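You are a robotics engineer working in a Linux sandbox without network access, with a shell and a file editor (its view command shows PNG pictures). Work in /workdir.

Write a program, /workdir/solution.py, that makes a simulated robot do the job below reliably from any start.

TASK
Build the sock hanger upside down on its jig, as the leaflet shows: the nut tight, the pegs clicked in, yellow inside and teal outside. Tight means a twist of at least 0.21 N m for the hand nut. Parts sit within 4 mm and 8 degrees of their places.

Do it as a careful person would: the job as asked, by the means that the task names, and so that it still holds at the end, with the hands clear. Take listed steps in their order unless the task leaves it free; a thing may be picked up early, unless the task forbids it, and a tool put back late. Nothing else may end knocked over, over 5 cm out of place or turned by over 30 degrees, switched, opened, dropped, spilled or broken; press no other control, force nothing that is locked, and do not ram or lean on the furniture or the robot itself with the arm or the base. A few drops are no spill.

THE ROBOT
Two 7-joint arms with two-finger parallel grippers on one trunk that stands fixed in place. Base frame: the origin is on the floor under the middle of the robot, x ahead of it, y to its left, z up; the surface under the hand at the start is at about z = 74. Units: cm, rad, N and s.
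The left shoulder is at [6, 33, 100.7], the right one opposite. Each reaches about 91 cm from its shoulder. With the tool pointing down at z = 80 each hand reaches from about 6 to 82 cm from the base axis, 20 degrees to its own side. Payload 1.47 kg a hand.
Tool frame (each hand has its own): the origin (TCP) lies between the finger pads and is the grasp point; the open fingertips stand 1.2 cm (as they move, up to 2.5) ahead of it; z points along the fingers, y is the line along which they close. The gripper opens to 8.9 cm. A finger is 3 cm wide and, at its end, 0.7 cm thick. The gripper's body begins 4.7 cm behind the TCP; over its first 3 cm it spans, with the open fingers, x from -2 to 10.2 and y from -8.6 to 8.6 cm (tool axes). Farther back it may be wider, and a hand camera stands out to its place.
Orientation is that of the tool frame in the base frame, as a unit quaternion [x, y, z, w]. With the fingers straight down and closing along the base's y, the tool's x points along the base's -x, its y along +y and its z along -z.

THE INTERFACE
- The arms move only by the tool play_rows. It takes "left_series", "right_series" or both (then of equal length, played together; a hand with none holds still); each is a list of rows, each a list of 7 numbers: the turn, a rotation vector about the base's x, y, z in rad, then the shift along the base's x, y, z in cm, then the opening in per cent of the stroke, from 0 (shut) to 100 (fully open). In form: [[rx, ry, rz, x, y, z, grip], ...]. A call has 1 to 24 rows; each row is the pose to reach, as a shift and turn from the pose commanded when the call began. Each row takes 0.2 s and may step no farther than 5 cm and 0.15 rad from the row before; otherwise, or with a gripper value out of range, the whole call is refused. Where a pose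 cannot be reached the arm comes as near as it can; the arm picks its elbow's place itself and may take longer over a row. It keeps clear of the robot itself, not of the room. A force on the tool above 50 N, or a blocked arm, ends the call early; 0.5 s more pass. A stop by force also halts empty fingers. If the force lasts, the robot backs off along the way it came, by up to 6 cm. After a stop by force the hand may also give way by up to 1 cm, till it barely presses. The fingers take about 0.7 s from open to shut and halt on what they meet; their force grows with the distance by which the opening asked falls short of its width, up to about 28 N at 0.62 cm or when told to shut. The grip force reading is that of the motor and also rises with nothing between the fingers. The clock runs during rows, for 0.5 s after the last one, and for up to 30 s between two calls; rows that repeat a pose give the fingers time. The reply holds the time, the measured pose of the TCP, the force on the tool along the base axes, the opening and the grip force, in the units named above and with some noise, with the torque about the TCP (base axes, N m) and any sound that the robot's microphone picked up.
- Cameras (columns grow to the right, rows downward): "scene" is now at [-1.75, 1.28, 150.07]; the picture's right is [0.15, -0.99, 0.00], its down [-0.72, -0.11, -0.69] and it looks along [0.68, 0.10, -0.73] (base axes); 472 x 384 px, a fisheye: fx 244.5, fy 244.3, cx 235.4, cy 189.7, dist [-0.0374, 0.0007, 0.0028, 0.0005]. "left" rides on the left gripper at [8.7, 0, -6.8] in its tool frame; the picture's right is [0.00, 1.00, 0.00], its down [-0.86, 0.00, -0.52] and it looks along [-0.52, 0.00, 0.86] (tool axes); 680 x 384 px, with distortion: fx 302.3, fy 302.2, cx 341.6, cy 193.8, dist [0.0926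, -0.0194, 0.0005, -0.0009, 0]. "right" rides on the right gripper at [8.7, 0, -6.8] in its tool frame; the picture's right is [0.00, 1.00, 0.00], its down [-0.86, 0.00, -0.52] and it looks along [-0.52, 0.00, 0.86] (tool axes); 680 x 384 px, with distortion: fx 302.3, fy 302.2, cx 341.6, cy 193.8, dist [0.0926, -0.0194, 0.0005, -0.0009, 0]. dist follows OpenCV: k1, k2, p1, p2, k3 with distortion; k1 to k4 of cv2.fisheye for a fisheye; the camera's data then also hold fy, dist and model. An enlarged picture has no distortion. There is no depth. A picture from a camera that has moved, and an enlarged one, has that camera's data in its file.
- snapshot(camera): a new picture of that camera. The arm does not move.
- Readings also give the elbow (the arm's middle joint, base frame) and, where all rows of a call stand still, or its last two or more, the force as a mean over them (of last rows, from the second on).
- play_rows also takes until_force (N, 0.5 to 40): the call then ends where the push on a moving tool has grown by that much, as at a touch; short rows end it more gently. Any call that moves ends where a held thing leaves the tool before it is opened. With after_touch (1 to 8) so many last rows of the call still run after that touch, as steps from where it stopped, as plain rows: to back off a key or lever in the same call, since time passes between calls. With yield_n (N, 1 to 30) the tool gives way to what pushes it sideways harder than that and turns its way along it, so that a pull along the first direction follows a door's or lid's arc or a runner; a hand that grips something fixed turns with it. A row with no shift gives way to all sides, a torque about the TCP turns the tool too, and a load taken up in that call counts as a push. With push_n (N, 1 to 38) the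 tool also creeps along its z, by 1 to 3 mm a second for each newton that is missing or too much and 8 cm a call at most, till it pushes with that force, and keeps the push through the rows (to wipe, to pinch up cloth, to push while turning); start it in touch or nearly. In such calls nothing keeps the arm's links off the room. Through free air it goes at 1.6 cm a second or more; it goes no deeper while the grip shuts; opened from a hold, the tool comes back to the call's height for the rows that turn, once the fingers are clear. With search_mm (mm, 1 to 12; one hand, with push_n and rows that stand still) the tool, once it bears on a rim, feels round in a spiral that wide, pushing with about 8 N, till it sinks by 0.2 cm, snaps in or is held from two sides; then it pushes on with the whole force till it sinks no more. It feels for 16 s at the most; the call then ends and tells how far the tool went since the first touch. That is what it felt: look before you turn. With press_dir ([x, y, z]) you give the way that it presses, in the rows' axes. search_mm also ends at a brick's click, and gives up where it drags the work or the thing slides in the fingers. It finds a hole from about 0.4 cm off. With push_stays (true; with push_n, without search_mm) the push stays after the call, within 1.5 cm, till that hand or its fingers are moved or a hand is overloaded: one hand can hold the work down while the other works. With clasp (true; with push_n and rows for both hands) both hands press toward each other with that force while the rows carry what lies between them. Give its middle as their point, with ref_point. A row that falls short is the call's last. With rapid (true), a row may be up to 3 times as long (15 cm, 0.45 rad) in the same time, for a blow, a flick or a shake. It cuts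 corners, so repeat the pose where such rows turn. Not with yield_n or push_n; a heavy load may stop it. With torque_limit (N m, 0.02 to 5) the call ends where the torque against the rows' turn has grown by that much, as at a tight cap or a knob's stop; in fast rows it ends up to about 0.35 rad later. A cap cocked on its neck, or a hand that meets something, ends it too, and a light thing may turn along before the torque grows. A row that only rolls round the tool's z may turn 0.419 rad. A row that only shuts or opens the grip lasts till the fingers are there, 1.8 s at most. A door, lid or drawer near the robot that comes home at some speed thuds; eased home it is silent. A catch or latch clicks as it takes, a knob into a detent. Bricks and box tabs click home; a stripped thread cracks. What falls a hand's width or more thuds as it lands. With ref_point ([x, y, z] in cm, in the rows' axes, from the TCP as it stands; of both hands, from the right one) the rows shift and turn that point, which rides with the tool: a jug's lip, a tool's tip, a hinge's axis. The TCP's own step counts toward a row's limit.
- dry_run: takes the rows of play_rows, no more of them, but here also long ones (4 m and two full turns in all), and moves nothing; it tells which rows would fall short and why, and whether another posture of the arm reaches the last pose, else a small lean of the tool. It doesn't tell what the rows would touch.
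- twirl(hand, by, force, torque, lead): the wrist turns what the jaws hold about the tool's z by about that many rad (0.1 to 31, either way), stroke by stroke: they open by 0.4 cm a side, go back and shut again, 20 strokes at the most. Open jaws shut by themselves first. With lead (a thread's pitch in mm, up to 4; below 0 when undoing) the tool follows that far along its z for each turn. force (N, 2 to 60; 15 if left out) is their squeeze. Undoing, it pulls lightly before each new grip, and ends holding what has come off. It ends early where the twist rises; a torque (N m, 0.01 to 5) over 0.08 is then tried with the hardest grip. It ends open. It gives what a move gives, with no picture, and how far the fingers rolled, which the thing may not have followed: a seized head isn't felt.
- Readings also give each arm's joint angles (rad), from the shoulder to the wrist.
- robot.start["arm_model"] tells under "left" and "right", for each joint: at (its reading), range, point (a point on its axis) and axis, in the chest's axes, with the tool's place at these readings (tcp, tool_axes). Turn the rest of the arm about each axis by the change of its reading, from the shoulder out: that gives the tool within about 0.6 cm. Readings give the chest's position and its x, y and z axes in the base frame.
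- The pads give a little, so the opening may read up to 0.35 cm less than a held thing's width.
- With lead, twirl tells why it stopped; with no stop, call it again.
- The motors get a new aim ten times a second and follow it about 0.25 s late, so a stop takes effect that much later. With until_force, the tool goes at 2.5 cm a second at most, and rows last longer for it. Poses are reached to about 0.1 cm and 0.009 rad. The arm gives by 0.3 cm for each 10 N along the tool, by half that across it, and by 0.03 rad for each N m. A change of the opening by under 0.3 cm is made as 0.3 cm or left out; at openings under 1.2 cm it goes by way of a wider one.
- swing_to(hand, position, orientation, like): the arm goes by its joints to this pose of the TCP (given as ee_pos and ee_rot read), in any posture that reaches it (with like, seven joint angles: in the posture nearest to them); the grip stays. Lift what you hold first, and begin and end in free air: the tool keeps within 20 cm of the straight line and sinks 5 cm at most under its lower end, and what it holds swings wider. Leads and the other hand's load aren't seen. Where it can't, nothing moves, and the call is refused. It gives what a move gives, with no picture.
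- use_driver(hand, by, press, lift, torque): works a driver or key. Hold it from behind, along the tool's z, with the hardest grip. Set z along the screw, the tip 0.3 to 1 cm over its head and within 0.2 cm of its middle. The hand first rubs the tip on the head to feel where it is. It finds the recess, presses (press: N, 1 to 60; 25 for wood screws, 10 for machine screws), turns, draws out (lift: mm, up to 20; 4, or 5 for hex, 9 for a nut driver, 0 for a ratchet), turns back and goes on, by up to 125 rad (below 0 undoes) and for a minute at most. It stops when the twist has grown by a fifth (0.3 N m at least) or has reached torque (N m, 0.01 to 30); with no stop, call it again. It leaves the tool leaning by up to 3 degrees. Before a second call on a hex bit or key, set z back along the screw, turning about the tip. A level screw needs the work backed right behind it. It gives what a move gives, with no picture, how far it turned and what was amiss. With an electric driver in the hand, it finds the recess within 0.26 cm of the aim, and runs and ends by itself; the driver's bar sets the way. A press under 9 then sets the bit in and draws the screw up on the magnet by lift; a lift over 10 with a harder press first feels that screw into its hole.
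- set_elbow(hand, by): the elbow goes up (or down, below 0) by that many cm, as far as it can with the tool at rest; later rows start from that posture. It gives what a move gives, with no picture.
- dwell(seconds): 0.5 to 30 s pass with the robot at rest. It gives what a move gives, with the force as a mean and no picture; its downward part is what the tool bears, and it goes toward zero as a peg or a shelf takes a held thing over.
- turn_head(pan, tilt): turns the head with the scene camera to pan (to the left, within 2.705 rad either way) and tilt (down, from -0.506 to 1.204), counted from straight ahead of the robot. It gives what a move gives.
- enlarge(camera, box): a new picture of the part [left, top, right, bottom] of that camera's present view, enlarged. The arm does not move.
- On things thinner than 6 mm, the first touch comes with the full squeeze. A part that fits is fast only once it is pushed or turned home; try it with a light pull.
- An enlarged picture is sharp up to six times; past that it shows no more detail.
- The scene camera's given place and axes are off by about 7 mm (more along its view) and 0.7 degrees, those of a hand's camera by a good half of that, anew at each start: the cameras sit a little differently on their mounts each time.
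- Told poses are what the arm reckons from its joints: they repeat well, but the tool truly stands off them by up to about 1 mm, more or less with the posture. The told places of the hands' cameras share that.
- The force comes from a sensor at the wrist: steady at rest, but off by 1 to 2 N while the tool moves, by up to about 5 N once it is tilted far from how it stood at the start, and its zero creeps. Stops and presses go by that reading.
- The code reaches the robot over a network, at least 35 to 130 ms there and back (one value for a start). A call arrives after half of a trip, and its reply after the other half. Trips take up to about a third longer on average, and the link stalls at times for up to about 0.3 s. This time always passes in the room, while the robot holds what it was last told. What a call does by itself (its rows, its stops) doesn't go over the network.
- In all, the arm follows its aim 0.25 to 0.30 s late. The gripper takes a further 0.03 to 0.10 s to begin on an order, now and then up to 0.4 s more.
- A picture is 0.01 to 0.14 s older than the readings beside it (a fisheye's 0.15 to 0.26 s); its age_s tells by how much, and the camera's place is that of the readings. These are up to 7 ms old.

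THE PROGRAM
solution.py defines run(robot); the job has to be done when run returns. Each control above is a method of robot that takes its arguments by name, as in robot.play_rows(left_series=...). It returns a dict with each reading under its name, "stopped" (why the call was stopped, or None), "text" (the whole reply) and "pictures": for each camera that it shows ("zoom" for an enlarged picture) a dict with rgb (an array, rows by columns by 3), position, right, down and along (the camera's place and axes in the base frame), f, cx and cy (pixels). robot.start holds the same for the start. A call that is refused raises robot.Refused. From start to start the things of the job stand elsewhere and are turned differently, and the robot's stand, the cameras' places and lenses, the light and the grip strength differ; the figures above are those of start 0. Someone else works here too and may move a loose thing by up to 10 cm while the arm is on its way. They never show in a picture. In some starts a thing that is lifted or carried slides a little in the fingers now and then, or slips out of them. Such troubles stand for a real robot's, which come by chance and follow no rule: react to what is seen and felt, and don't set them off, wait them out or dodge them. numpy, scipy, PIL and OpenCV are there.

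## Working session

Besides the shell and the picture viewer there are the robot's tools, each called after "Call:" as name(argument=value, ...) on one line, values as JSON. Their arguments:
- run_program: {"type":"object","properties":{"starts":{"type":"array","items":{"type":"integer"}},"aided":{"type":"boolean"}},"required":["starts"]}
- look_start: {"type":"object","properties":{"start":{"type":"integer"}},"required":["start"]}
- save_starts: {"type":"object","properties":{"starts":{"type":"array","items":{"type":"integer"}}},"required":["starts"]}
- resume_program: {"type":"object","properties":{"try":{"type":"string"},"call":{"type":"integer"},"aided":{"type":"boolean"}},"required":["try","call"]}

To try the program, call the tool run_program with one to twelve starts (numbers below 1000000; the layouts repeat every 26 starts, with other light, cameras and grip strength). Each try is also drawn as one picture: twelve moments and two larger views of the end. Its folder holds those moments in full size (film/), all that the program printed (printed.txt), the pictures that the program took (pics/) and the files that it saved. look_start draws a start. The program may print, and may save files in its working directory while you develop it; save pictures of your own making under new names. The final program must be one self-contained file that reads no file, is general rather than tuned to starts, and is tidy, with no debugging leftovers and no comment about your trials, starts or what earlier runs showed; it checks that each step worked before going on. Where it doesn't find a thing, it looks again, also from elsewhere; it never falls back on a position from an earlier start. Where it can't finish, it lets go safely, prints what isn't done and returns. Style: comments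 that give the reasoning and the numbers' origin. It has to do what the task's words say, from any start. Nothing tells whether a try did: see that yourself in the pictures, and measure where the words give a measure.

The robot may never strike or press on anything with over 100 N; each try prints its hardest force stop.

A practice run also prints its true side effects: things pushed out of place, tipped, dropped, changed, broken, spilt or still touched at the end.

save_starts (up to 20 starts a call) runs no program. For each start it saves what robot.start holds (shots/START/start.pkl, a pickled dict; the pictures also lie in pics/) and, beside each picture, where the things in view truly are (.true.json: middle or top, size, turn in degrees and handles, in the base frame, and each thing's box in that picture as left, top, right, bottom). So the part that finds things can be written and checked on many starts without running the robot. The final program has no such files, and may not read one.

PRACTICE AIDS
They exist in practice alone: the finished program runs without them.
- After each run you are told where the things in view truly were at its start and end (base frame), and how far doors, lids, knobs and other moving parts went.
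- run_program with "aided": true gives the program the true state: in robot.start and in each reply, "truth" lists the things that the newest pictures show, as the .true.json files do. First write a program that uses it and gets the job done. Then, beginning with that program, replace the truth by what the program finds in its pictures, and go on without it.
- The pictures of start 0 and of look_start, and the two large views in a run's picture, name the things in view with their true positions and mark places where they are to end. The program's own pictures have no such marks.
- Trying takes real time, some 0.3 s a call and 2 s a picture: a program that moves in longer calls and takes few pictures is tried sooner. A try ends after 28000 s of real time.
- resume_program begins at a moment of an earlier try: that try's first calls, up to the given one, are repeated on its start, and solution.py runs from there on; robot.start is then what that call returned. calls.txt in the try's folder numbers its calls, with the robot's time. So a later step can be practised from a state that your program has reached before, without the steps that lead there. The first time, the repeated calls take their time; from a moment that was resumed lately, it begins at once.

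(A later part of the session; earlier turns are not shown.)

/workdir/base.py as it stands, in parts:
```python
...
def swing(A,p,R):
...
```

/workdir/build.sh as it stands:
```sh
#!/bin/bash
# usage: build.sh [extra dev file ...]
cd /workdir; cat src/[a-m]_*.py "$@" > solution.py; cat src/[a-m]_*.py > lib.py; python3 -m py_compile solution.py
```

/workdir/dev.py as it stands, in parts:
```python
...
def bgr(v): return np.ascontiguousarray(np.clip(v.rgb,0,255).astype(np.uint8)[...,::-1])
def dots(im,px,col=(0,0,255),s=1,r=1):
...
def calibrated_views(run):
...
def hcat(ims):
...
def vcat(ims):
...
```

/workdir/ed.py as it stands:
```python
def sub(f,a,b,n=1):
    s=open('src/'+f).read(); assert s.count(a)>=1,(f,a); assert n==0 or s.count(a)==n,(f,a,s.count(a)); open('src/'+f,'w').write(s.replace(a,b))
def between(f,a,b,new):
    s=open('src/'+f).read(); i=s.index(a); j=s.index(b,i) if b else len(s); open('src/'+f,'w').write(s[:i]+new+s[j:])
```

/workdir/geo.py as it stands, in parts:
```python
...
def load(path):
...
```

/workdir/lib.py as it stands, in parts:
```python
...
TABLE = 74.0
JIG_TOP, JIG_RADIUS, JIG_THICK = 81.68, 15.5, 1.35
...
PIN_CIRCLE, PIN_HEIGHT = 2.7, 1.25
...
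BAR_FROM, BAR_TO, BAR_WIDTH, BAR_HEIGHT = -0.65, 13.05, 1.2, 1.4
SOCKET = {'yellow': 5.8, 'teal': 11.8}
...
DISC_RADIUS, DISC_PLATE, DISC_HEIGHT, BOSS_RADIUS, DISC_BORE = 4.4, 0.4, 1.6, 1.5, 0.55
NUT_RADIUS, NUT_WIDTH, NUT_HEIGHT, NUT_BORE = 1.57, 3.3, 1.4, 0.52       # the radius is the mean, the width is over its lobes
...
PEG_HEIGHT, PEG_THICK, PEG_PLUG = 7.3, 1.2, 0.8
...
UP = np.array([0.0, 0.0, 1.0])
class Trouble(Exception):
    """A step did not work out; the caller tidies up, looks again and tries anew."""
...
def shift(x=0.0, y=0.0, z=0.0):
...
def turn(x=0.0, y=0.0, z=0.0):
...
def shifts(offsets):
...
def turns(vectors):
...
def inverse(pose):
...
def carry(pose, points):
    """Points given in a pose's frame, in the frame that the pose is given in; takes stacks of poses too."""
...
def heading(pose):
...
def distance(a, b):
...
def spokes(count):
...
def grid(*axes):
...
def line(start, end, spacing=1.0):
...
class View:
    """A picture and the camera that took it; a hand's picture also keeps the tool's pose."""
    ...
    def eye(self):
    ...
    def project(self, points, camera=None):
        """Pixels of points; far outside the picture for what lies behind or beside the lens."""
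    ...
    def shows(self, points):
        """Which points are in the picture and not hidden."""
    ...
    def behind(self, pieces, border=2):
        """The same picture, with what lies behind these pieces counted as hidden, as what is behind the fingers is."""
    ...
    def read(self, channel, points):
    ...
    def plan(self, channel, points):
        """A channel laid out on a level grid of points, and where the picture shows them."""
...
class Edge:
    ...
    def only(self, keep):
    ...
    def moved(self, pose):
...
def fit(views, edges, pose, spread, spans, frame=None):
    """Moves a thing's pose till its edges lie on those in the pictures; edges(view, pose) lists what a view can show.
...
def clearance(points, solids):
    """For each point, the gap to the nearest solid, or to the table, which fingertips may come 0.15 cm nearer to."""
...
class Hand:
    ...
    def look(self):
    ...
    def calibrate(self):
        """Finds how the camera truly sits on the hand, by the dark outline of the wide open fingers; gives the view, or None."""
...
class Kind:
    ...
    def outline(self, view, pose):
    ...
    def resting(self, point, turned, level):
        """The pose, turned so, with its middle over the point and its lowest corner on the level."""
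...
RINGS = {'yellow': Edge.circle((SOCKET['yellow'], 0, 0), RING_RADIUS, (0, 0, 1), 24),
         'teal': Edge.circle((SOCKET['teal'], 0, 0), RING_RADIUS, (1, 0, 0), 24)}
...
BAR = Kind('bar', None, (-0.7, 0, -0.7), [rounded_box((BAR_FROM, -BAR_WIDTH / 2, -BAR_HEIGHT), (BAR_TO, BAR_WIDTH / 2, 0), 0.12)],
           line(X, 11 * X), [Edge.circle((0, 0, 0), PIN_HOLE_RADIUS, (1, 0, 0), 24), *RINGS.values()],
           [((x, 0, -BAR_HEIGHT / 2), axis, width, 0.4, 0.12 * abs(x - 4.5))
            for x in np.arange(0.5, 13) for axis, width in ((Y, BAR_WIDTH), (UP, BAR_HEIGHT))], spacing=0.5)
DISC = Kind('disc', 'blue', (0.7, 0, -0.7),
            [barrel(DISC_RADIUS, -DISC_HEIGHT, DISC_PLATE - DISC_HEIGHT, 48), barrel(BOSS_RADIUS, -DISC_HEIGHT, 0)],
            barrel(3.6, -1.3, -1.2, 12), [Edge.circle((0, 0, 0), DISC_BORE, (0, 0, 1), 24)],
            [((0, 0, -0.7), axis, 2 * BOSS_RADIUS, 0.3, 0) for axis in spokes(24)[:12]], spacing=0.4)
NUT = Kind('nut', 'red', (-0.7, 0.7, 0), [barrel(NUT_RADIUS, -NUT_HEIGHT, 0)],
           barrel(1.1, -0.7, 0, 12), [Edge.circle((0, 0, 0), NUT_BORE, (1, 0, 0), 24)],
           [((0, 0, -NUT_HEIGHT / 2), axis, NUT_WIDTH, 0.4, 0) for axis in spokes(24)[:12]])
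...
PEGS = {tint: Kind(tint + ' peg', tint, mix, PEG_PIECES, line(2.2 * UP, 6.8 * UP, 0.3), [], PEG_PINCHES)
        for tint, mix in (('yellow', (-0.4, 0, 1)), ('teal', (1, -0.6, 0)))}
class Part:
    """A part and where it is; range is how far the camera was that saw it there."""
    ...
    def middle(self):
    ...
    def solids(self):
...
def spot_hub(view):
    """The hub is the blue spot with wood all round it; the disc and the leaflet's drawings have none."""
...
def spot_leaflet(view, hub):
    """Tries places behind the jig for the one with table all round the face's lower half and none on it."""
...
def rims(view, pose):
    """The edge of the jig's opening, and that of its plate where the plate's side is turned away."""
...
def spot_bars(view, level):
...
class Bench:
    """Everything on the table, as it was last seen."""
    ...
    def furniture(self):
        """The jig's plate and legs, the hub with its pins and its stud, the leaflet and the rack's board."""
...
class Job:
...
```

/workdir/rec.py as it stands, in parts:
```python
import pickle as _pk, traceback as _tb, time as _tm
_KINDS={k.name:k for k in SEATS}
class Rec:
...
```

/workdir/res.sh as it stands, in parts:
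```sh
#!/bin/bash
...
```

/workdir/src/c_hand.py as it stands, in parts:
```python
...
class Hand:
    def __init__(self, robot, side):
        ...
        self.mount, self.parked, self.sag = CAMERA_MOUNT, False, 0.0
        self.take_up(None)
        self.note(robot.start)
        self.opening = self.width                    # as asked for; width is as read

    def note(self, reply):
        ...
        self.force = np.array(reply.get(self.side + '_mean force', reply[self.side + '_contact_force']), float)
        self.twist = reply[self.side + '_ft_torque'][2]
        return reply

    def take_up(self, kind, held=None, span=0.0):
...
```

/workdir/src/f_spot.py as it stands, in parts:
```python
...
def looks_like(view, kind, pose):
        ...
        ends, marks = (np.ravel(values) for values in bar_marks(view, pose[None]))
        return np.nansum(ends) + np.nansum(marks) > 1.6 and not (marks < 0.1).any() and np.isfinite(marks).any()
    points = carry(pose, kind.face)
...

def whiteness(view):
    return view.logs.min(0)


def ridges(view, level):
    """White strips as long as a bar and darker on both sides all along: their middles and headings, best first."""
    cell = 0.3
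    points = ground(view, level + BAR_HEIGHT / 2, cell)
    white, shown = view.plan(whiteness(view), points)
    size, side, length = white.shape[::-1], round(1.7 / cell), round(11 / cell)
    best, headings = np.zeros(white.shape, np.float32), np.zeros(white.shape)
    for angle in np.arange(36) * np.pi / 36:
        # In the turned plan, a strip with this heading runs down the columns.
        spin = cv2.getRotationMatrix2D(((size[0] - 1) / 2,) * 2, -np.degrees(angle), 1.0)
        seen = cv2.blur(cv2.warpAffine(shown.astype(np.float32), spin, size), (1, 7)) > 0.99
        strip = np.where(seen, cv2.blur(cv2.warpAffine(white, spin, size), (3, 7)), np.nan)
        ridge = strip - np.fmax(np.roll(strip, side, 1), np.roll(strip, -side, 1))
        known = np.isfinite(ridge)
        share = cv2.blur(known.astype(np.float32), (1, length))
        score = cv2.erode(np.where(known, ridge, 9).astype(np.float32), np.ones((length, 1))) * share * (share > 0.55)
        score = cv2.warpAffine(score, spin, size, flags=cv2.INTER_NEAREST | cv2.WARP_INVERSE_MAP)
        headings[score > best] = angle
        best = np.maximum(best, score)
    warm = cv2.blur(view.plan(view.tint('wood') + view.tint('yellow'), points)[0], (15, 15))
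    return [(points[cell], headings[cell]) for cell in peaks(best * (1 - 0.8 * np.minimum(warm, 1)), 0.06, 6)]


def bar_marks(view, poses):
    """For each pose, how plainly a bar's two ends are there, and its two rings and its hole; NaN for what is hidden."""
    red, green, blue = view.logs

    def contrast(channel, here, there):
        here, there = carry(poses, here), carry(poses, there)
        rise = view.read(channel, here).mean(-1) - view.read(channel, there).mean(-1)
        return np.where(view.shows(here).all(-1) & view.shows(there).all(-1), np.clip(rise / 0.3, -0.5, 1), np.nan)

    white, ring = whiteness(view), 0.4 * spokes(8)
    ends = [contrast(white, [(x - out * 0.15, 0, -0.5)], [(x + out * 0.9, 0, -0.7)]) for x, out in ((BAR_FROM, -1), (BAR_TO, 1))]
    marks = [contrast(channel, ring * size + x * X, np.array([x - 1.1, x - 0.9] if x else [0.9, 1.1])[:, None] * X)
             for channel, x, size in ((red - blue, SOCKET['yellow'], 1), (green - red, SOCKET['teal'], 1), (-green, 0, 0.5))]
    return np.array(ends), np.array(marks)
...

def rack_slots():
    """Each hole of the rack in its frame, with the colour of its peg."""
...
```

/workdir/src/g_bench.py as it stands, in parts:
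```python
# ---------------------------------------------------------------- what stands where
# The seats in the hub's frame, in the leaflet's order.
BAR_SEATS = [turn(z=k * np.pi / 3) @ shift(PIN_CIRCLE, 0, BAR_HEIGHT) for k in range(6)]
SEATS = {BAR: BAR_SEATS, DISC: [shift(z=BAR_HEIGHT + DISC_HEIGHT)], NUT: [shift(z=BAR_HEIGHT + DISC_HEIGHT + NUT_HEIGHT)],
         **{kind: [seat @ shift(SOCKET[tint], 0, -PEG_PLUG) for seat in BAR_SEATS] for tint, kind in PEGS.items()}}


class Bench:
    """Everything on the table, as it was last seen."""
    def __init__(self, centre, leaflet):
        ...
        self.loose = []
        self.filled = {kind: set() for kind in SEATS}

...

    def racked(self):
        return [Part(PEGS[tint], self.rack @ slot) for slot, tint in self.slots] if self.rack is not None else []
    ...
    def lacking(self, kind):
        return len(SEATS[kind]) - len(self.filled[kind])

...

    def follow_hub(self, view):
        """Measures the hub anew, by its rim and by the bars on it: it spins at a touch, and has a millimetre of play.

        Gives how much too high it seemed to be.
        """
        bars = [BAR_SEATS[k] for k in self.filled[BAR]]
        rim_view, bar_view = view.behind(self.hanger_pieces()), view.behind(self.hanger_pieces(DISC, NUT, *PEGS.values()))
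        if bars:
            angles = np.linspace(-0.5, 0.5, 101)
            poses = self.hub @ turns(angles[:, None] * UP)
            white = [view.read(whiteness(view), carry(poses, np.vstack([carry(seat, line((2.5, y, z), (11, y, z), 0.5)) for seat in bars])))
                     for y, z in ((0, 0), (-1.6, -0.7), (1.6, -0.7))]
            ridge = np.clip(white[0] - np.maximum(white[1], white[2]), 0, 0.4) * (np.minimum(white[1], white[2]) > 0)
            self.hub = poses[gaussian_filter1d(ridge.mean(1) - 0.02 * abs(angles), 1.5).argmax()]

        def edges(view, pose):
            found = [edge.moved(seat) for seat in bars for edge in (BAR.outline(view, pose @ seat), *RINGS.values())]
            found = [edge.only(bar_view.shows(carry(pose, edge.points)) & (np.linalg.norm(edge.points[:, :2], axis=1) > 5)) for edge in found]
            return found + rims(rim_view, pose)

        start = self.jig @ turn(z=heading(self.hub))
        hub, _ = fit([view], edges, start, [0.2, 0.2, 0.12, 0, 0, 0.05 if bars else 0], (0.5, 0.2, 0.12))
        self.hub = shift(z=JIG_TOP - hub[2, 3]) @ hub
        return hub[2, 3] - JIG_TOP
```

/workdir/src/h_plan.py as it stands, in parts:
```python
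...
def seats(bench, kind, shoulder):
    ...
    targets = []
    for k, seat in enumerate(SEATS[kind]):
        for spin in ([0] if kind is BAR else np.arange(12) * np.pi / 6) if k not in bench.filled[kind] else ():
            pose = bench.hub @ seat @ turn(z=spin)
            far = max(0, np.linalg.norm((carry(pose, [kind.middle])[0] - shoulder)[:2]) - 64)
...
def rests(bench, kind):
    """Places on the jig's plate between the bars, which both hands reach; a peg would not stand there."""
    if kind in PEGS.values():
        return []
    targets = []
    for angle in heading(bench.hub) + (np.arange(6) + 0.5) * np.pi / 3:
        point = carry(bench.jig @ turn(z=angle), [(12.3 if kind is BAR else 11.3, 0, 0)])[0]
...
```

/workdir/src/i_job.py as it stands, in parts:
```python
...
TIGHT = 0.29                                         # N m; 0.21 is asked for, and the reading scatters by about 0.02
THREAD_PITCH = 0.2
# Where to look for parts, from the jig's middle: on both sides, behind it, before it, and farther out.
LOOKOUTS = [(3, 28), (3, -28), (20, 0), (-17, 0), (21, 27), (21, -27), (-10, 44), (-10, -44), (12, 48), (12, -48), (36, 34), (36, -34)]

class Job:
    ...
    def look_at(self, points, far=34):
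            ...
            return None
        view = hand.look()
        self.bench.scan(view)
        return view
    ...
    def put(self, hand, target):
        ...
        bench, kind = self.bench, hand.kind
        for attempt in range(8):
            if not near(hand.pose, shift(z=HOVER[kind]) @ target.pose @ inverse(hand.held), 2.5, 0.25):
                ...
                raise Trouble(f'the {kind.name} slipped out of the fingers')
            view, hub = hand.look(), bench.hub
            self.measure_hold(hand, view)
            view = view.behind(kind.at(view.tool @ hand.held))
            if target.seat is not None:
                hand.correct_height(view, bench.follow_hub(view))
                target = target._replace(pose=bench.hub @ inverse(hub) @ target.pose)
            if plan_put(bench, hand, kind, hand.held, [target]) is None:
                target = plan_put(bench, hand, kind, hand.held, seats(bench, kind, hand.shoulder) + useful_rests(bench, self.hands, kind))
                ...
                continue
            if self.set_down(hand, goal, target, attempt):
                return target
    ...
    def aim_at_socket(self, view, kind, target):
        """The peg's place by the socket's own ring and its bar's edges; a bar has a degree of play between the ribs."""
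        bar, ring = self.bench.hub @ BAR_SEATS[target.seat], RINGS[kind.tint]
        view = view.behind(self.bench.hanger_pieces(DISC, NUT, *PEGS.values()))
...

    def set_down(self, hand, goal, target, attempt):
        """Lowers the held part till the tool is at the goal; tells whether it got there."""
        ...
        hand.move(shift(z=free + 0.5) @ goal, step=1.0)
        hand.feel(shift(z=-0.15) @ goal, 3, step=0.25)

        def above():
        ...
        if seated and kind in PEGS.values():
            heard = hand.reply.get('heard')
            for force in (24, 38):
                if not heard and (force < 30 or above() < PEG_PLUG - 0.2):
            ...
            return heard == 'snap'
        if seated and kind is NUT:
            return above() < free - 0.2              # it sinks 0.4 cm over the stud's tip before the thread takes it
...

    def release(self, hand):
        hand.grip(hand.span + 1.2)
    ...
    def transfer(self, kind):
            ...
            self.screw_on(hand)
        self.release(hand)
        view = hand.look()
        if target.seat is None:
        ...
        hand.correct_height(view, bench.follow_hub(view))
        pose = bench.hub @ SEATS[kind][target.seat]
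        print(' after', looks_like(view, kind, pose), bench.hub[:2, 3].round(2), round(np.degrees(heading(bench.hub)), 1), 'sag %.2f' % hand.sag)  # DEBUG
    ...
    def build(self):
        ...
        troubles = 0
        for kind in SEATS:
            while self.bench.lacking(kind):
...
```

```bash
cd /workdir && ls runs | tr '\n' ' '; ls runs/*/log.pkl | tr '\n' ' '; cat > evb.py <<'E'
"""recall of the bar detector on start pictures and logged pictures"""
import sys,os,json,glob,time
from dev import *
def bench_for(start):
    v=View(start['pictures']['scene']); c=spot_hub(v)
    if c is None: return None
    l=spot_leaflet(v,c)
    return Bench(c,l) if l is not None else None
def cases():
    for S in sorted(os.listdir('shots'),key=int):
        r=pickle.load(open(f'shots/{S}/start.pkl','rb')); b=bench_for(r)
        if b is None: continue
        class R:
            start=r
            def snapshot(s,camera): return r
        for side in ('left','right'):
            h=Hand(R(),side); v=h.calibrate() or h.look()
            T=json.load(open(f'shots/{S}/pics/000_{side}.true.json'))['things']+json.load(open(f'shots/{S}/pics/000_scene.true.json'))['things']
            yield f'{S}{side[0]}',b,v,T
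    for run,last in RUNS:
        L,V=calibrated_views('runs/'+run); ST=pickle.load(open(f'runs/{run}/states.pkl','rb'))
        st=pickle.loads(ST[min(ST)]); b=Bench(np.zeros(3),np.eye(4)); b.__dict__.update(st['bench'])
        for k,v in V.items():
            if v.tool is not None and 6<k<last: yield f'{run}:{k}',b,v,L[k][2]['truth']
RUNS=[('019_start1',116),('019_start3',165)]
if __name__=='__main__':
    n=m=fp=0; t0=time.process_time(); errs=[]
    for name,b,v,T in cases():
        if any('arm' in t['name'] and 75<t['centre'][2] and t['centre'][2]!=82.4 for t in T): continue
        v=b.table_view(v); found=[p for p in spot_bars(v,TABLE) if clearance(p.middle[None],b.furniture())[0]>0.2]
        true={tuple(t['centre']):t for t in T if 'arm' in t['name'] and t['centre'][2]<75}
        for c,t in true.items():
            pose=BAR.resting(c,turn(z=np.radians(t['yaw'])),TABLE); sh=v.shows(carry(pose,BAR.face)).mean(); rg=np.linalg.norm(v.eye-c)
            hit=[p for p in found if distance(p.pose,pose)<1.0]; found=[p for p in found if p not in hit]
            errs+=[distance(p.pose,pose) for p in hit]
            if sh>0.7 and rg<48:
                n+=1; m+=bool(hit)
                if not hit: print('miss',name,c,'shown %.2f range %.0f'%(sh,rg))
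        for p in found: fp+=1; print('false',name,p.middle.round(1),round(np.degrees(heading(p.pose))),'range %.0f'%p.range)
    print(m,'of',n,'false',fp,'err',np.percentile(errs,[50,90,100]),'cpu',time.process_time()-t0)
E
python3 evb.py | tail -45
```

```text
003_start0 004_start0 005_start0 007_start0 008_start0 009_start0 010_start0 011_start0 012_start0 013_start0 014_start0 015_start0 016_start0 016_start1 017_start0 018_start0 018_start1 019_start1 019_start3 020_start1 021_start1 runs/008_start0/log.pkl runs/009_start0/log.pkl runs/010_start0/log.pkl runs/011_start0/log.pkl runs/012_start0/log.pkl runs/013_start0/log.pkl runs/014_start0/log.pkl runs/015_start0/log.pkl runs/016_start0/log.pkl runs/016_start1/log.pkl runs/017_start0/log.pkl runs/018_start0/log.pkl runs/018_start1/log.pkl runs/019_start1/log.pkl runs/019_start3/log.pkl runs/021_start1/log.pkl false 18l [70.8 38.  74.7] 44 range 56
miss 19l (42.8, -7.4, 74.7) shown 1.00 range 47
false 19l [89.1 13.  74.7] 15 range 73
false 20l [66.  23.3 74.7] -81 range 60
false 24l [72.6 22.8 74.7] -89 range 61
miss 25l (40.0, 32.6, 74.7) shown 1.00 range 43
false 35l [66.6 62.5 74.7] 58 range 52
false 35l [45.3 18.9 74.7] 104 range 48
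miss 57l (43.6, 34.6, 74.7) shown 1.00 range 43
false 019_start1:8 [ 65.8 -15.9  74.7] 92 range 41
miss 019_start1:16 (48.5, 18.8, 74.7) shown 1.00 range 34
miss 019_start1:16 (47.8, 34.0, 74.7) shown 1.00 range 35
miss 019_start1:18 (47.8, 34.0, 74.7) shown 1.00 range 35
miss 019_start1:26 (33.1, 18.4, 74.7) shown 1.00 range 41
miss 019_start1:58 (48.5, 18.8, 74.7) shown 0.82 range 16
miss 019_start1:104 (38.5, 37.1, 74.7) shown 1.00 range 15
miss 019_start3:13 (52.4, 17.3, 74.7) shown 0.73 range 41
miss 019_start3:15 (31.8, 35.1, 74.7) shown 1.00 range 38
miss 019_start3:15 (43.6, 14.8, 74.7) shown 1.00 range 33
miss 019_start3:15 (43.0, 29.9, 74.7) shown 1.00 range 35
miss 019_start3:17 (43.6, 14.8, 74.7) shown 1.00 range 34
miss 019_start3:17 (43.0, 29.9, 74.7) shown 1.00 range 35
miss 019_start3:23 (43.6, 14.8, 74.7) shown 0.91 range 16
miss 019_start3:23 (43.0, 29.9, 74.7) shown 0.73 range 27
miss 019_start3:49 (43.0, 29.9, 74.7) shown 0.82 range 44
miss 019_start3:51 (43.6, 14.8, 74.7) shown 1.00 range 34
miss 019_start3:51 (43.0, 29.9, 74.7) shown 1.00 range 35
miss 019_start3:51 (28.0, 12.4, 74.7) shown 1.00 range 38
miss 019_start3:56 (43.6, 14.8, 74.7) shown 0.82 range 47
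miss 019_start3:62 (28.0, 12.4, 74.7) shown 0.82 range 17
miss 019_start3:80 (31.8, 35.1, 74.7) shown 1.00 range 17
miss 019_start3:94 (43.6, 14.8, 74.7) shown 1.00 range 35
miss 019_start3:106 (28.0, 12.4, 74.7) shown 0.91 range 17
miss 019_start3:108 (43.6, 14.8, 74.7) shown 1.00 range 37
miss 019_start3:108 (28.0, 12.4, 74.7) shown 1.00 range 33
miss 019_start3:110 (43.6, 14.8, 74.7) shown 1.00 range 33
miss 019_start3:110 (28.0, 12.4, 74.7) shown 1.00 range 38
miss 019_start3:121 (28.0, 12.4, 74.7) shown 0.82 range 17
miss 019_start3:125 (43.6, 14.8, 74.7) shown 1.00 range 15
false 019_start3:137 [ 22.2 -29.7  74.7] -151 range 43
miss 019_start3:149 (28.0, 12.4, 74.7) shown 0.91 range 17
miss 019_start3:151 (28.0, 12.4, 74.7) shown 1.00 range 33
miss 019_start3:153 (28.0, 12.4, 74.7) shown 1.00 range 38
miss 019_start3:163 (28.0, 12.4, 74.7) shown 0.91 range 17
71 of 110 false 10 err [0.187 0.356 0.775] cpu 48.550896093000006
```

```bash
cd /workdir && python3 - <<'E'
from ed import *
between('f_spot.py','def whiteness(view):','def rack_slots():','''def whiteness(view):
    """Bright and not green: the bars stand out in it from the green table, and from the wood, which has little blue."""
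    if 'white' not in view.channels:
        view.channels['white'] = view.logs[0] + view.logs[2] - view.logs[1]
    return view.channels['white']


def ridges(view, level):
    """White strips as long as a bar and darker on both sides all along: their middles and headings, best first."""
    cell = 0.3
    points = ground(view, level + BAR_HEIGHT / 2, cell)
    white, shown = view.plan(whiteness(view), points)
    size, length = white.shape[::-1], round(10.5 / cell)
    best, headings = np.zeros(white.shape, np.float32), np.zeros(white.shape)
    for angle in np.arange(36) * np.pi / 36:
        # In the turned plan, a strip with this heading runs down the columns; closing along them fills its holes.
        spin = cv2.getRotationMatrix2D(((size[0] - 1) / 2,) * 2, -np.degrees(angle), 1.0)
        seen = cv2.blur(cv2.warpAffine(shown.astype(np.float32), spin, size), (1, 3)) > 0.99
        strip = cv2.blur(cv2.warpAffine(white, spin, size), (3, 3))
        filled = np.where(seen, cv2.morphologyEx(strip, cv2.MORPH_CLOSE, np.ones((9, 1))), np.nan)
        strip = np.where(seen, strip, np.nan)
        sides = [np.fmin(np.roll(strip, 5 * side, 1), np.roll(strip, 8 * side, 1)) for side in (-1, 1)]
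        ridge = filled - np.fmax(*sides)
        known = np.isfinite(ridge)
        share = cv2.blur(known.astype(np.float32), (1, length))
        score = cv2.erode(np.where(known, ridge, 9).astype(np.float32), np.ones((length, 1))) * share * (share > 0.55)
        score = cv2.warpAffine(score, spin, size, flags=cv2.INTER_NEAREST | cv2.WARP_INVERSE_MAP)
        headings[score > best] = angle
        best = np.maximum(best, score)
    red, _, blue = view.logs
    neutral = abs(cv2.medianBlur(view.plan(red - blue, points)[0], 3)) < 0.4
    return [(points[cell], headings[cell]) for cell in peaks(best * cv2.dilate(neutral.astype(np.float32), np.ones((3, 3))), 0.1, 6)]


def bar_marks(view, poses):
    """For each pose, how plainly a bar's two ends are there, and its two rings and its hole; NaN for what is hidden."""
    red, green, blue = view.logs

    def values(channel, points):
        points = carry(poses, points)
        return np.where(view.shows(points), view.read(channel, points), np.nan)

    # Seen aslant, the bar's own end hides one of the two places beyond it, so the darker one counts.
    white, ring = whiteness(view), 0.4 * spokes(8)
    face = np.fmax.reduce(values(white, np.array([1.5, 3, 4.5, 7.5, 9, 10.5])[:, None] * X), -1)
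    ends = [face - values(white, [(x + out * 0.7, 0, z) for z in (0, -BAR_HEIGHT)]).min(-1) for x, out in ((BAR_FROM, -1), (BAR_TO, 1))]
    marks = [values(channel, ring * size + x * X).mean(-1) - values(channel, np.array([x - 1.1, x - 0.9] if x else [0.9, 1.1])[:, None] * X).mean(-1)
             for channel, x, size in ((red - blue, SOCKET['yellow'], 1), (green - red, SOCKET['teal'], 1), (-green, 0, 0.5))]
    return np.clip(np.array(ends) / 0.3, -0.5, 1), np.clip(np.array(marks) / 0.3, -0.5, 1)


def spot_bars(view, level):
    parts = []
    for point, angle in ridges(view, level)[:16]:
        if clearance(point[None], [solid for part in parts for solid in part.solids()])[0] < 0.5:
            continue
        trials = grid(np.arange(-5, 5.1, 0.2), [-0.5, -0.25, 0, 0.25, 0.5], [-0.05, 0, 0.05], [0, np.pi])
        poses = shift(*point) @ turn(z=angle) @ shifts(trials[:, :3] * [1, 1, 0]) @ turns(trials[:, 2:].sum(1)[:, None] * UP) @ shift(*-BAR.middle)
        ends, marks = bar_marks(view, poses)
        score = 0.5 * np.nansum(ends, 0) + np.nansum(marks, 0)
        part = settle(view, BAR, poses[score.argmax()], 0.45) if score.max() > 1.8 else None
        parts += [part] if part else []
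    return parts


''')
sub('f_spot.py',"""return np.nansum(ends) + np.nansum(marks) > 1.6 and not (marks < 0.1).any() and np.isfinite(marks).any()""",
"""return 0.5 * np.nansum(ends) + np.nansum(marks) > 1.4 and not (marks < 0.3).any() and not (ends < 0.3).all()""")
E
./build.sh; python3 evb.py | tail -45
```

```text
false 3l [43.4 14.4 74.7] -117 range 49
false 3r [52.1 16.9 74.7] -111 range 56
false 7l [79.8 30.1 74.7] 125 range 67
false 13l [92.4 27.4 74.7] 10 range 79
false 18l [70.8 38.  74.7] 44 range 56
false 19r [ 55.3 -27.8  74.7] -13 range 48
false 20l [66.  23.3 74.7] -81 range 60
false 20l [76.  17.9 74.7] -53 range 67
false 21r [52.6  6.9 74.7] -68 range 59
false 24l [72.6 22.8 74.7] -89 range 61
false 26r [59.  20.5 74.7] -37 range 66
false 35l [66.6 62.5 74.7] 58 range 52
false 019_start1:8 [ 65.8 -15.9  74.7] 92 range 41
miss 019_start1:58 (48.5, 18.8, 74.7) shown 0.82 range 16
false 019_start1:58 [48.8 18.1 74.7] -64 range 15
miss 019_start3:13 (52.4, 17.3, 74.7) shown 0.73 range 41
false 019_start3:13 [52.3 17.1 74.7] -111 range 41
miss 019_start3:23 (43.6, 14.8, 74.7) shown 0.91 range 16
false 019_start3:23 [43.2 14.3 74.7] -117 range 16
miss 019_start3:56 (43.6, 14.8, 74.7) shown 0.82 range 47
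false 019_start3:59 [43.3 14.3 74.7] -117 range 51
miss 019_start3:62 (28.0, 12.4, 74.7) shown 0.82 range 17
false 019_start3:103 [43.4 14.3 74.7] -117 range 51
miss 019_start3:106 (28.0, 12.4, 74.7) shown 0.91 range 17
miss 019_start3:108 (43.6, 14.8, 74.7) shown 1.00 range 37
false 019_start3:118 [43.4 14.4 74.7] -117 range 51
miss 019_start3:121 (28.0, 12.4, 74.7) shown 0.82 range 17
false 019_start3:125 [28.1 11.7 74.7] -60 range 25
miss 019_start3:149 (28.0, 12.4, 74.7) shown 0.91 range 17
false 019_start3:149 [28.4 11.9 74.7] -58 range 16
miss 019_start3:163 (28.0, 12.4, 74.7) shown 0.91 range 17
100 of 110 false 21 err [0.174 0.354 0.775] cpu 65.96230111999999
```

```bash
cd /workdir && python3 - <<'E'
from ed import *
between('f_spot.py','    # Seen aslant, the bar','def spot_bars(','''    def spot(channel, x, radius):
        beside = np.array([x - 1.1, x - 0.9] if x else [0.9, 1.1])[:, None] * X
        return np.clip((values(channel, radius * spokes(8) + x * X).mean(-1) - values(channel, beside).mean(-1)) / 0.3, -0.5, 1)

    # Seen aslant, the bar's own end hides one of the two places beyond it, so the darker one counts.
    white = whiteness(view)
    face = np.fmax.reduce(values(white, np.array([1.5, 3, 4.5, 7.5, 9, 10.5])[:, None] * X), -1)
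    ends = [face - values(white, [(x + out * 0.7, 0, z) for z in (0, -BAR_HEIGHT)]).min(-1) for x, out in ((BAR_FROM, -1), (BAR_TO, 1))]
    hole = spot(-green, 0, 0.2) - np.maximum(spot(green - red, 0, 0.4) - 0.2, 0) * 1.5        # dark, and without the teal ring
    return np.clip(np.array(ends) / 0.3, -0.5, 1), np.array([spot(red - blue, SOCKET['yellow'], 0.4), spot(green - red, SOCKET['teal'], 0.4), hole])


''')
E
./build.sh; python3 evb.py | tail -45
```

```text
false 19r [ 55.3 -27.8  74.7] -13 range 48
miss 019_start3:62 (28.0, 12.4, 74.7) shown 0.82 range 17
miss 019_start3:106 (28.0, 12.4, 74.7) shown 0.91 range 17
miss 019_start3:108 (43.6, 14.8, 74.7) shown 1.00 range 37
miss 019_start3:121 (28.0, 12.4, 74.7) shown 0.82 range 17
miss 019_start3:163 (28.0, 12.4, 74.7) shown 0.91 range 17
105 of 110 false 1 err [0.175 0.354 0.775] cpu 71.097913151
```

```bash
cd /workdir && cat > t.py <<'E'
from dev import *
import lib
L,V=calibrated_views('runs/019_start3')
st=pickle.loads(pickle.load(open('runs/019_start3/states.pkl','rb'))[20])
b=Bench(np.zeros(3),np.eye(4)); b.__dict__.update(st['bench'])
def true_bars(k):
    return [BAR.resting(t['centre'],turn(z=np.radians(t['yaw'])),TABLE) for t in L[k][2]['truth'] if 'arm' in t['name'] and t['centre'][2]<75]
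ims=[]
for k in (62,106,108,163):
    v=b.table_view(V[k]); ims.append(bgr(v))
    print('==',k,'ridges',[(p.round(1)[:2],round(np.degrees(a))) for p,a in ridges(v,TABLE)[:16]])
    print('found',[p.middle.round(1) for p in spot_bars(v,TABLE)])
    for pose in true_bars(k):
        mid=carry(pose,[BAR.middle])[0]
        p2,sh=fit([v],BAR.edges,pose,[.45,.45,0,0,0,.2],(.45,.18,.12),shift(*mid))
        e,m=bar_marks(v,p2[None])
        print(mid.round(1),'shown %.2f'%v.shows(carry(pose,BAR.face)).mean(),(inverse(pose)@p2)[:3,3].round(2),sh.round(2),e.ravel().round(2),m.ravel().round(2))
r=pickle.load(open('shots/19/start.pkl','rb')); v=View(r['pictures']['right']); im=bgr(v); dots(im,v.project(np.array([[55.3,-27.8,74.7]])),r=3); ims.append(im)
cv2.imwrite('my/a.png',vcat([hcat(ims[:2]),hcat([ims[2],ims[4]])]))
E
python3 t.py
```

```text
== 62 ridges [(array([27.8, 12.8]), 125), (array([41.3, 29.6]), 80)]
found []
[31.8 35.1 74.7] shown 0.00 [0. 0. 0.] [0.] [nan nan] [nan nan nan]
[43.6 14.8 74.7] shown 0.00 [0. 0. 0.] [0.] [nan nan] [nan nan nan]
[43.  29.9 74.7] shown 0.27 [0.1  0.01 0.  ] [0.92 1.  ] [ 1. nan] [nan nan  1.]
[28.  12.4 74.7] shown 0.82 [ 0.11 -0.04 -0.  ] [1.   0.83 1.  ] [nan  1.] [ 1.  1. nan]
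== 106 ridges [(array([20.9,  0.2]), 65), (array([27.8, 12.8]), 125)]
found []
[43.6 14.8 74.7] shown 0.00 [0. 0. 0.] [0.] [nan nan] [nan nan nan]
[28.  12.4 74.7] shown 0.91 [ 0.09 -0.01  0.  ] [1.   0.88 1.  ] [nan  1.] [ 1.  1. nan]
== 108 ridges [(array([18.8, 39.1]), 105), (array([43.7, 14.5]), 65), (array([28.4, 12.1]), 120), (array([31.7,  7.3]), 130), (array([21.8,  4. ]), 95), (array([21.5,  5.8]), 95), (array([21.5,  7.9]), 95), (array([21.5,  0.4]), 80), (array([21.5, 10.9]), 90)]
found [array([28. , 12.4, 74.7])]
[43.6 14.8 74.7] shown 1.00 [0.06 0.04 0.  ] [0.96 0.79 0.88] [nan  1.] [ 1.  1. nan]
[28.  12.4 74.7] shown 1.00 [0.02 0.01 0.  ] [1.   1.   0.17 0.29] [nan  1.] [1. 1. 1.]
== 163 ridges [(array([27.8, 12.8]), 125)]
found []
[28.  12.4 74.7] shown 0.91 [0.11 0.01 0.  ] [1.   0.96 1.  ] [nan  1.] [ 1.  1. nan]
```

View /workdir/my/a.png

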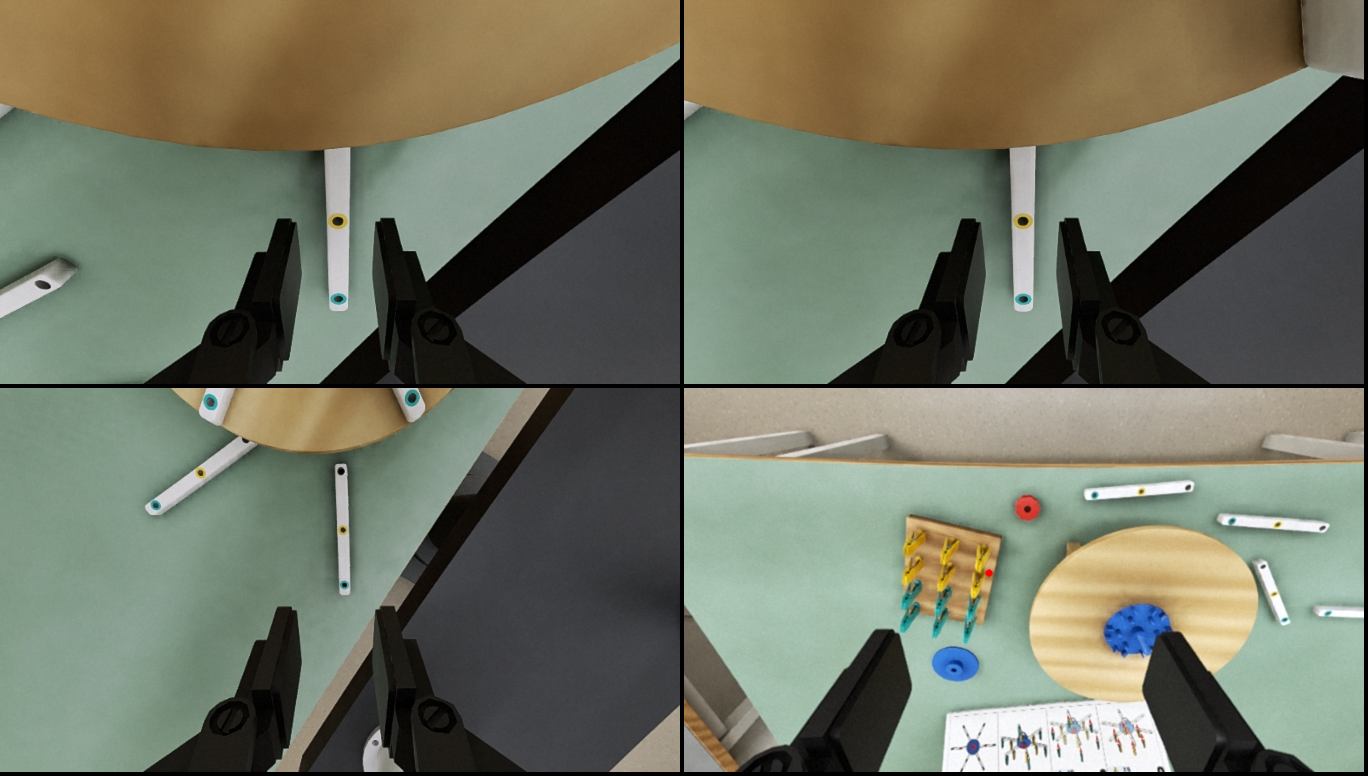

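```bash
cd /workdir && cat >> t.py <<'E'
print('----')
for k in (62,108):
    v=b.table_view(V[k])
    for point,angle in ridges(v,TABLE)[:2]:
        trials = grid(np.arange(-5, 5.1, 0.2), [-0.5, -0.25, 0, 0.25, 0.5], [-0.05, 0, 0.05], [0, np.pi])
        poses = shift(*point) @ turn(z=angle) @ shifts(trials[:, :3] * [1, 1, 0]) @ turns(trials[:, 2:].sum(1)[:, None] * UP) @ shift(*-BAR.middle)
        ends, marks = bar_marks(v, poses)
        score = 0.5 * np.nansum(ends, 0) + np.nansum(marks, 0)
        for i in np.argsort(-score)[:4]: print(k,point.round(1),trials[i].round(2),ends[:,i].round(2),marks[:,i].round(2))
E
python3 t.py | sed -n '/----/,$p'
```

```text
----
62 [27.8 12.8 74.7] [3.8  0.   0.05 3.14] [1.   0.94] [ 1.    0.63 -0.04]
62 [27.8 12.8 74.7] [3.6  0.   0.05 3.14] [1. 1.] [ 1.    0.58 -0.02]
62 [27.8 12.8 74.7] [-0.2  -0.25  0.    0.  ] [nan  1.] [ 1.  1. nan]
62 [27.8 12.8 74.7] [-0.6   0.   -0.05  0.  ] [nan  1.] [ 1.  1. nan]
62 [41.3 29.6 74.7] [1.4  0.5  0.05 0.  ] [ 1. nan] [0.03  nan 1.  ]
62 [41.3 29.6 74.7] [-0.8  0.5  0.   0. ] [ 1. nan] [0.03  nan 1.  ]
62 [41.3 29.6 74.7] [-0.8   0.5  -0.05  0.  ] [ 1. nan] [0.02  nan 1.  ]
62 [41.3 29.6 74.7] [-1.    0.5  -0.05  0.  ] [ 1. nan] [0.01  nan 1.  ]
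108 [18.8 39.1 74.7] [-4.4   0.    0.05  3.14] [ nan 0.48] [ 0.01 -0.    1.  ]
108 [18.8 39.1 74.7] [-4.6   0.    0.05  3.14] [ nan 0.44] [-0.   -0.01  1.  ]
108 [18.8 39.1 74.7] [-5.    0.    0.05  3.14] [ nan 0.55] [-0.05 -0.03  1.  ]
108 [18.8 39.1 74.7] [-4.8   0.    0.05  3.14] [ nan 0.33] [-0.04 -0.03  1.  ]
108 [43.7 14.5 74.7] [4.4  0.   0.05 3.14] [1. 1.] [1.   0.5  0.02]
108 [43.7 14.5 74.7] [0. 0. 0. 0.] [nan  1.] [ 1.  1. nan]
108 [43.7 14.5 74.7] [ 0.4   0.   -0.05  0.  ] [nan  1.] [ 1.  1. nan]
108 [43.7 14.5 74.7] [0.4 0.  0.  0. ] [nan  1.] [ 1.  1. nan]
```

```bash
cd /workdir && python3 - <<'E'
from ed import *
between('f_spot.py','def bar_marks(view, poses):','def rack_slots(','''def bar_score(view, poses):
    """For each pose, how plainly a bar is there: up to 0.5 for each ring and the hole, half that for each end.

    What is missing counts against it, and what is hidden does not count.
    """
    red, green, blue = view.logs

    def values(channel, points):
        points = carry(poses, points)
        return np.where(view.shows(points), view.read(channel, points), np.nan)

    def spot(channel, x, radius):
        beside = np.array([x - 1.1, x - 0.9] if x else [0.9, 1.1])[:, None] * X
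        return np.tanh((values(channel, radius * spokes(8) + x * X).mean(-1) - values(channel, beside).mean(-1)) / 0.25)

    # Seen aslant, the bar's own end hides one of the two places beyond it, so the darker one counts.
    white = whiteness(view)
    face = np.fmax.reduce(values(white, np.array([1.5, 3, 4.5, 7.5, 9, 10.5])[:, None] * X), -1)
    ends = [face - values(white, [(x + out * 0.7, 0, z) for z in (0, -BAR_HEIGHT)]).min(-1) for x, out in ((BAR_FROM, -1), (BAR_TO, 1))]
    hole = spot(-green, 0, 0.2) - 1.5 * np.maximum(spot(green - red, 0, 0.4) - 0.3, 0)        # dark, and without the teal ring
    marks = np.array([spot(red - blue, SOCKET['yellow'], 0.4), spot(green - red, SOCKET['teal'], 0.4), hole])
    return np.nansum(np.minimum(marks - 0.5, 2 * marks - 1), 0) + np.nansum(np.tanh(np.array(ends) / 0.25) - 0.5, 0) / 2


def spot_bars(view, level):
    parts = []
    for point, angle in ridges(view, level)[:16]:
        if clearance(point[None], [solid for part in parts for solid in part.solids()])[0] < 0.5:
            continue
        trials = grid(np.arange(-5, 5.1, 0.2), [-0.5, -0.25, 0, 0.25, 0.5], [-0.05, 0, 0.05], [0, np.pi])
        poses = shift(*point) @ turn(z=angle) @ shifts(trials[:, :3] * [1, 1, 0]) @ turns(trials[:, 2:].sum(1)[:, None] * UP) @ shift(*-BAR.middle)
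        score = bar_score(view, poses)
        part = settle(view, BAR, poses[score.argmax()], 0.45) if score.max() > 0.85 else None
        parts += [part] if part else []
    return parts


''')
between('f_spot.py',"        ends, marks = (np.ravel","    points = carry(pose, kind.face)","        return bar_score(view, pose[None])[0] > 0.55\n")
E
./build.sh; python3 evb.py | tail -45
```

```text
110 of 110 false 0 err [0.172 0.34  0.775] cpu 58.404795821
```

```bash
cd /workdir && python3 - <<'E'
from ed import *
# ---- bench
between('g_bench.py','# The seats in the hub','class Bench:','''BAR_SEATS = [turn(z=k * np.pi / 3) @ shift(PIN_CIRCLE, 0, BAR_HEIGHT) for k in range(6)]
NEEDED = {BAR: 6, DISC: 1, NUT: 1, PEGS['yellow']: 6, PEGS['teal']: 6}          # in the leaflet's order


''')
between('g_bench.py','        self.filled = {','    def racked(self)','''        self.filled = {kind: set() for kind in NEEDED}
        self.swing = np.zeros(6)                     # each bar's turn about its pin; the ribs leave it 4 degrees either way

    def seat(self, kind, k):
        if kind in (DISC, NUT):
            return self.hub @ shift(z=BAR_HEIGHT + DISC_HEIGHT + NUT_HEIGHT * (kind is NUT))
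        bar = self.hub @ BAR_SEATS[k] @ turn(z=self.swing[k])
        return bar if kind is BAR else bar @ shift(SOCKET[kind.tint], 0, -PEG_PLUG)

    def fitted(self, *kinds):
        return [Part(kind, self.seat(kind, k)) for kind in kinds or NEEDED for k in sorted(self.filled[kind])]

''')
sub('g_bench.py','return len(SEATS[kind]) - len(self.filled[kind])','return NEEDED[kind] - len(self.filled[kind])')
between('g_bench.py','    def follow_hub(self, view):',None,'''    def follow_hub(self, view):
        """Measures the hub anew, by its rim and by the bars on it: it spins at a touch, and has a millimetre of play.

        The disc hides the ribs, so the hub's heading is taken to be the one that most bars agree on.
        Gives how much too high the hub seemed to be.
        """
        bars = {k: inverse(self.hub) @ self.seat(BAR, k) for k in self.filled[BAR]}
        rim_view, bar_view = view.behind(self.hanger_pieces()), view.behind(self.hanger_pieces(DISC, NUT, *PEGS.values()))
        if bars:
            angles = np.linspace(-0.5, 0.5, 101)
            poses = self.hub @ turns(angles[:, None] * UP)
            white = [view.read(whiteness(view), carry(poses, np.vstack([carry(bar, line((2.5, y, z), (11, y, z), 0.5)) for bar in bars.values()])))
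                     for y, z in ((0, 0), (-1.6, -0.7), (1.6, -0.7))]
            ridge = np.clip(white[0] - np.maximum(white[1], white[2]), 0, 0.4) * (np.minimum(white[1], white[2]) > 0)
            self.hub = poses[gaussian_filter1d(ridge.mean(1) - 0.02 * abs(angles), 1.5).argmax()]

        def bar_edges(view, pose):
            found = [BAR.outline(view, pose), *RINGS.values()]
            return [edge.only(bar_view.shows(carry(pose, edge.points)) & (edge.points[:, 0] > 2.5)) for edge in found]

        def edges(view, pose):
            return [edge.moved(bar) for bar in bars.values() for edge in bar_edges(view, pose @ bar)] + rims(rim_view, pose)

        hub, _ = fit([view], edges, self.jig @ turn(z=heading(self.hub)), [0.2, 0.2, 0.12, 0, 0, 0.05 if bars else 0], (0.5, 0.2, 0.12))
        for k, bar in bars.items():
            if (bar_edges(view, hub @ bar)[0].points[:, 0] > 6).sum() >= 8:
                pose, shares = fit([view], bar_edges, hub @ bar, [0, 0, 0, 0, 0, 0.04], (0.7, 0.25, 0.12))
                self.swing[k] += heading(inverse(hub @ bar) @ pose) * (shares[0] > 0.6)
        common = np.median(self.swing[list(bars)]) if bars else 0.0
        self.swing[list(bars)] -= common
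        # A turn of the hub moves a bar's outer half a third more than the same turn about its pin.
        self.hub = shift(z=JIG_TOP - hub[2, 3]) @ hub @ turn(z=0.75 * common)
        return hub[2, 3] - JIG_TOP


''')
# ---- plan
sub('h_plan.py',"    for k, seat in enumerate(SEATS[kind]):","    for k in range(NEEDED[kind]):")
sub('h_plan.py',"pose = bench.hub @ seat @ turn(z=spin)","pose = bench.seat(kind, k) @ turn(z=spin)")
# ---- hand
sub('c_hand.py',"        self.take_up(None)\n        self.note(robot.start)","        self.clicked = False\n        self.take_up(None)\n        self.note(robot.start)")
sub('c_hand.py',"        self.twist = reply[self.side + '_ft_torque'][2]\n","        self.twist = reply[self.side + '_ft_torque'][2]\n        self.clicked |= 'snap' in str(reply.get('heard'))\n")
# ---- job
sub('i_job.py',"            view, hub = hand.look(), bench.hub\n","            view = hand.look()\n")
sub('i_job.py',"""                hand.correct_height(view, bench.follow_hub(view))
                target = target._replace(pose=bench.hub @ inverse(hub) @ target.pose)
""","""                spin = inverse(bench.seat(kind, target.seat)) @ target.pose
                hand.correct_height(view, bench.follow_hub(view))
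                target = target._replace(pose=bench.seat(kind, target.seat) @ spin)
""")
sub('i_job.py',"bar, ring = self.bench.hub @ BAR_SEATS[target.seat], RINGS[kind.tint]","bar, ring = self.bench.seat(BAR, target.seat), RINGS[kind.tint]")
sub('i_job.py',"pose = bench.hub @ SEATS[kind][target.seat]","pose = bench.seat(kind, target.seat)")
sub('i_job.py',"        for kind in SEATS:","        for kind in NEEDED:")
sub('i_job.py',"for attempt in range(8):","for _ in range(5):")
sub('i_job.py',"self.set_down(hand, goal, target, attempt)","self.set_down(hand, goal, target)")
sub('i_job.py',"def set_down(self, hand, goal, target, attempt):","def set_down(self, hand, goal, target):")
sub('i_job.py',"        hand.feel(shift(z=-0.15) @ goal, 3, step=0.25)\n","        zero, hand.clicked = hand.force, False\n        hand.feel(shift(z=-0.15) @ goal, 3, step=0.25)\n")
between('i_job.py',"            heard = hand.reply.get('heard')\n","        if seated and kind is NUT:","""            return self.click_in(hand, goal, zero)
""")
sub('i_job.py',"    def release(self, hand):",'''    def click_in(self, hand, goal, zero):
        """Presses a peg that touches its socket home; if it does not click, it is left free of the socket.

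        The plug enters 0.3 cm before the catch holds it up, so after a light push the depth tells the socket from its rim.
        """
        def above():
            return hand.pose[2, 3] - goal[2, 3]

        def push_to(force, aim):
            """Under load the arm gives by 0.3 to 0.5 cm for 10 N and creeps sideways; each step aims anew."""
            clicked = hand.clicked
            for _ in range(14):
                push = (hand.force - zero)[2]
                if abs(force - push) < 1.5 or hand.clicked != clicked or above() < -1.2 and force > push:
                    break
                depth = np.clip(0.032 * (force - push), -0.8, 0.4)
                hand.play([shift(z=hand.pose[2, 3] - aim[2, 3] - depth) @ aim] * 3)
                print('  push %.2f' % above(), (hand.force - zero).round(1), (hand.pose - aim)[:2, 3].round(2), hand.reply.get('heard') or '', hand.reply['stopped'] or '')  # DEBUG

        aim = goal
        for _ in range(3):
            push_to(11, aim)
            if not hand.clicked and above() > 0.62:
                push_to(1, aim)
                hand.play([hand.pose] * 2, push_n=10, search_mm=3, press_dir=[0, 0, -1])
                print(' search %.2f' % above(), hand.force, hand.reply.get(f'the {hand.side} tool went since the first touch'), (hand.reply['stopped'] or '')[28:90])  # DEBUG
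                aim = shift(*(hand.pose - goal)[:2, 3] / 2) @ goal
            if not hand.clicked and above() < 0.62:
                push_to(CLICK_LIMIT, aim)
            push_to(0, aim)
            # A plug that sticks in the socket would lift the whole hanger out of the jig, so the way up is felt.
            if hand.clicked or not hand.feel(shift(z=PEG_PLUG + 0.7) @ aim, 2, step=0.25):
                return hand.clicked
            hand.feel(aim, 3, step=0.25)
        raise Trouble('a peg sticks in its socket without a click')

    def straighten(self, hand, k):
        """By the peg that has just clicked into it, swings a bar back to the middle between its ribs."""
        print(' swing', np.degrees(self.bench.swing).round(1))  # DEBUG
        if abs(self.bench.swing[k]) > 0.02:
            pin = self.bench.seat(BAR, k)
            hand.move(pin @ turn(z=-self.bench.swing[k]) @ inverse(pin) @ hand.pose, step=0.2, rest=1, until_force=8)
            print(' straightened', hand.force, hand.reply['stopped'])  # DEBUG
            self.bench.swing[k] = 0

    def release(self, hand):''')
sub('i_job.py',"        self.release(hand)\n        view","        if kind in PEGS.values():\n            self.straighten(hand, target.seat)\n        self.release(hand)\n        view")
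sub('i_job.py',"THREAD_PITCH = 0.2\n","THREAD_PITCH = 0.2\nCLICK_LIMIT = 46                                     # N; push fits take up to 45, and at 50 the arm stops and backs off\n")
s=open('rec.py').read().replace('for k in SEATS','for k in NEEDED'); open('rec.py','w').write(s)
E
grep -n "SEATS\b" src/*.py mock.py | grep -v BAR_SEATS; ./res.sh 019_start1 207
```

```text
mock.py:25:    for kind in SEATS:
```

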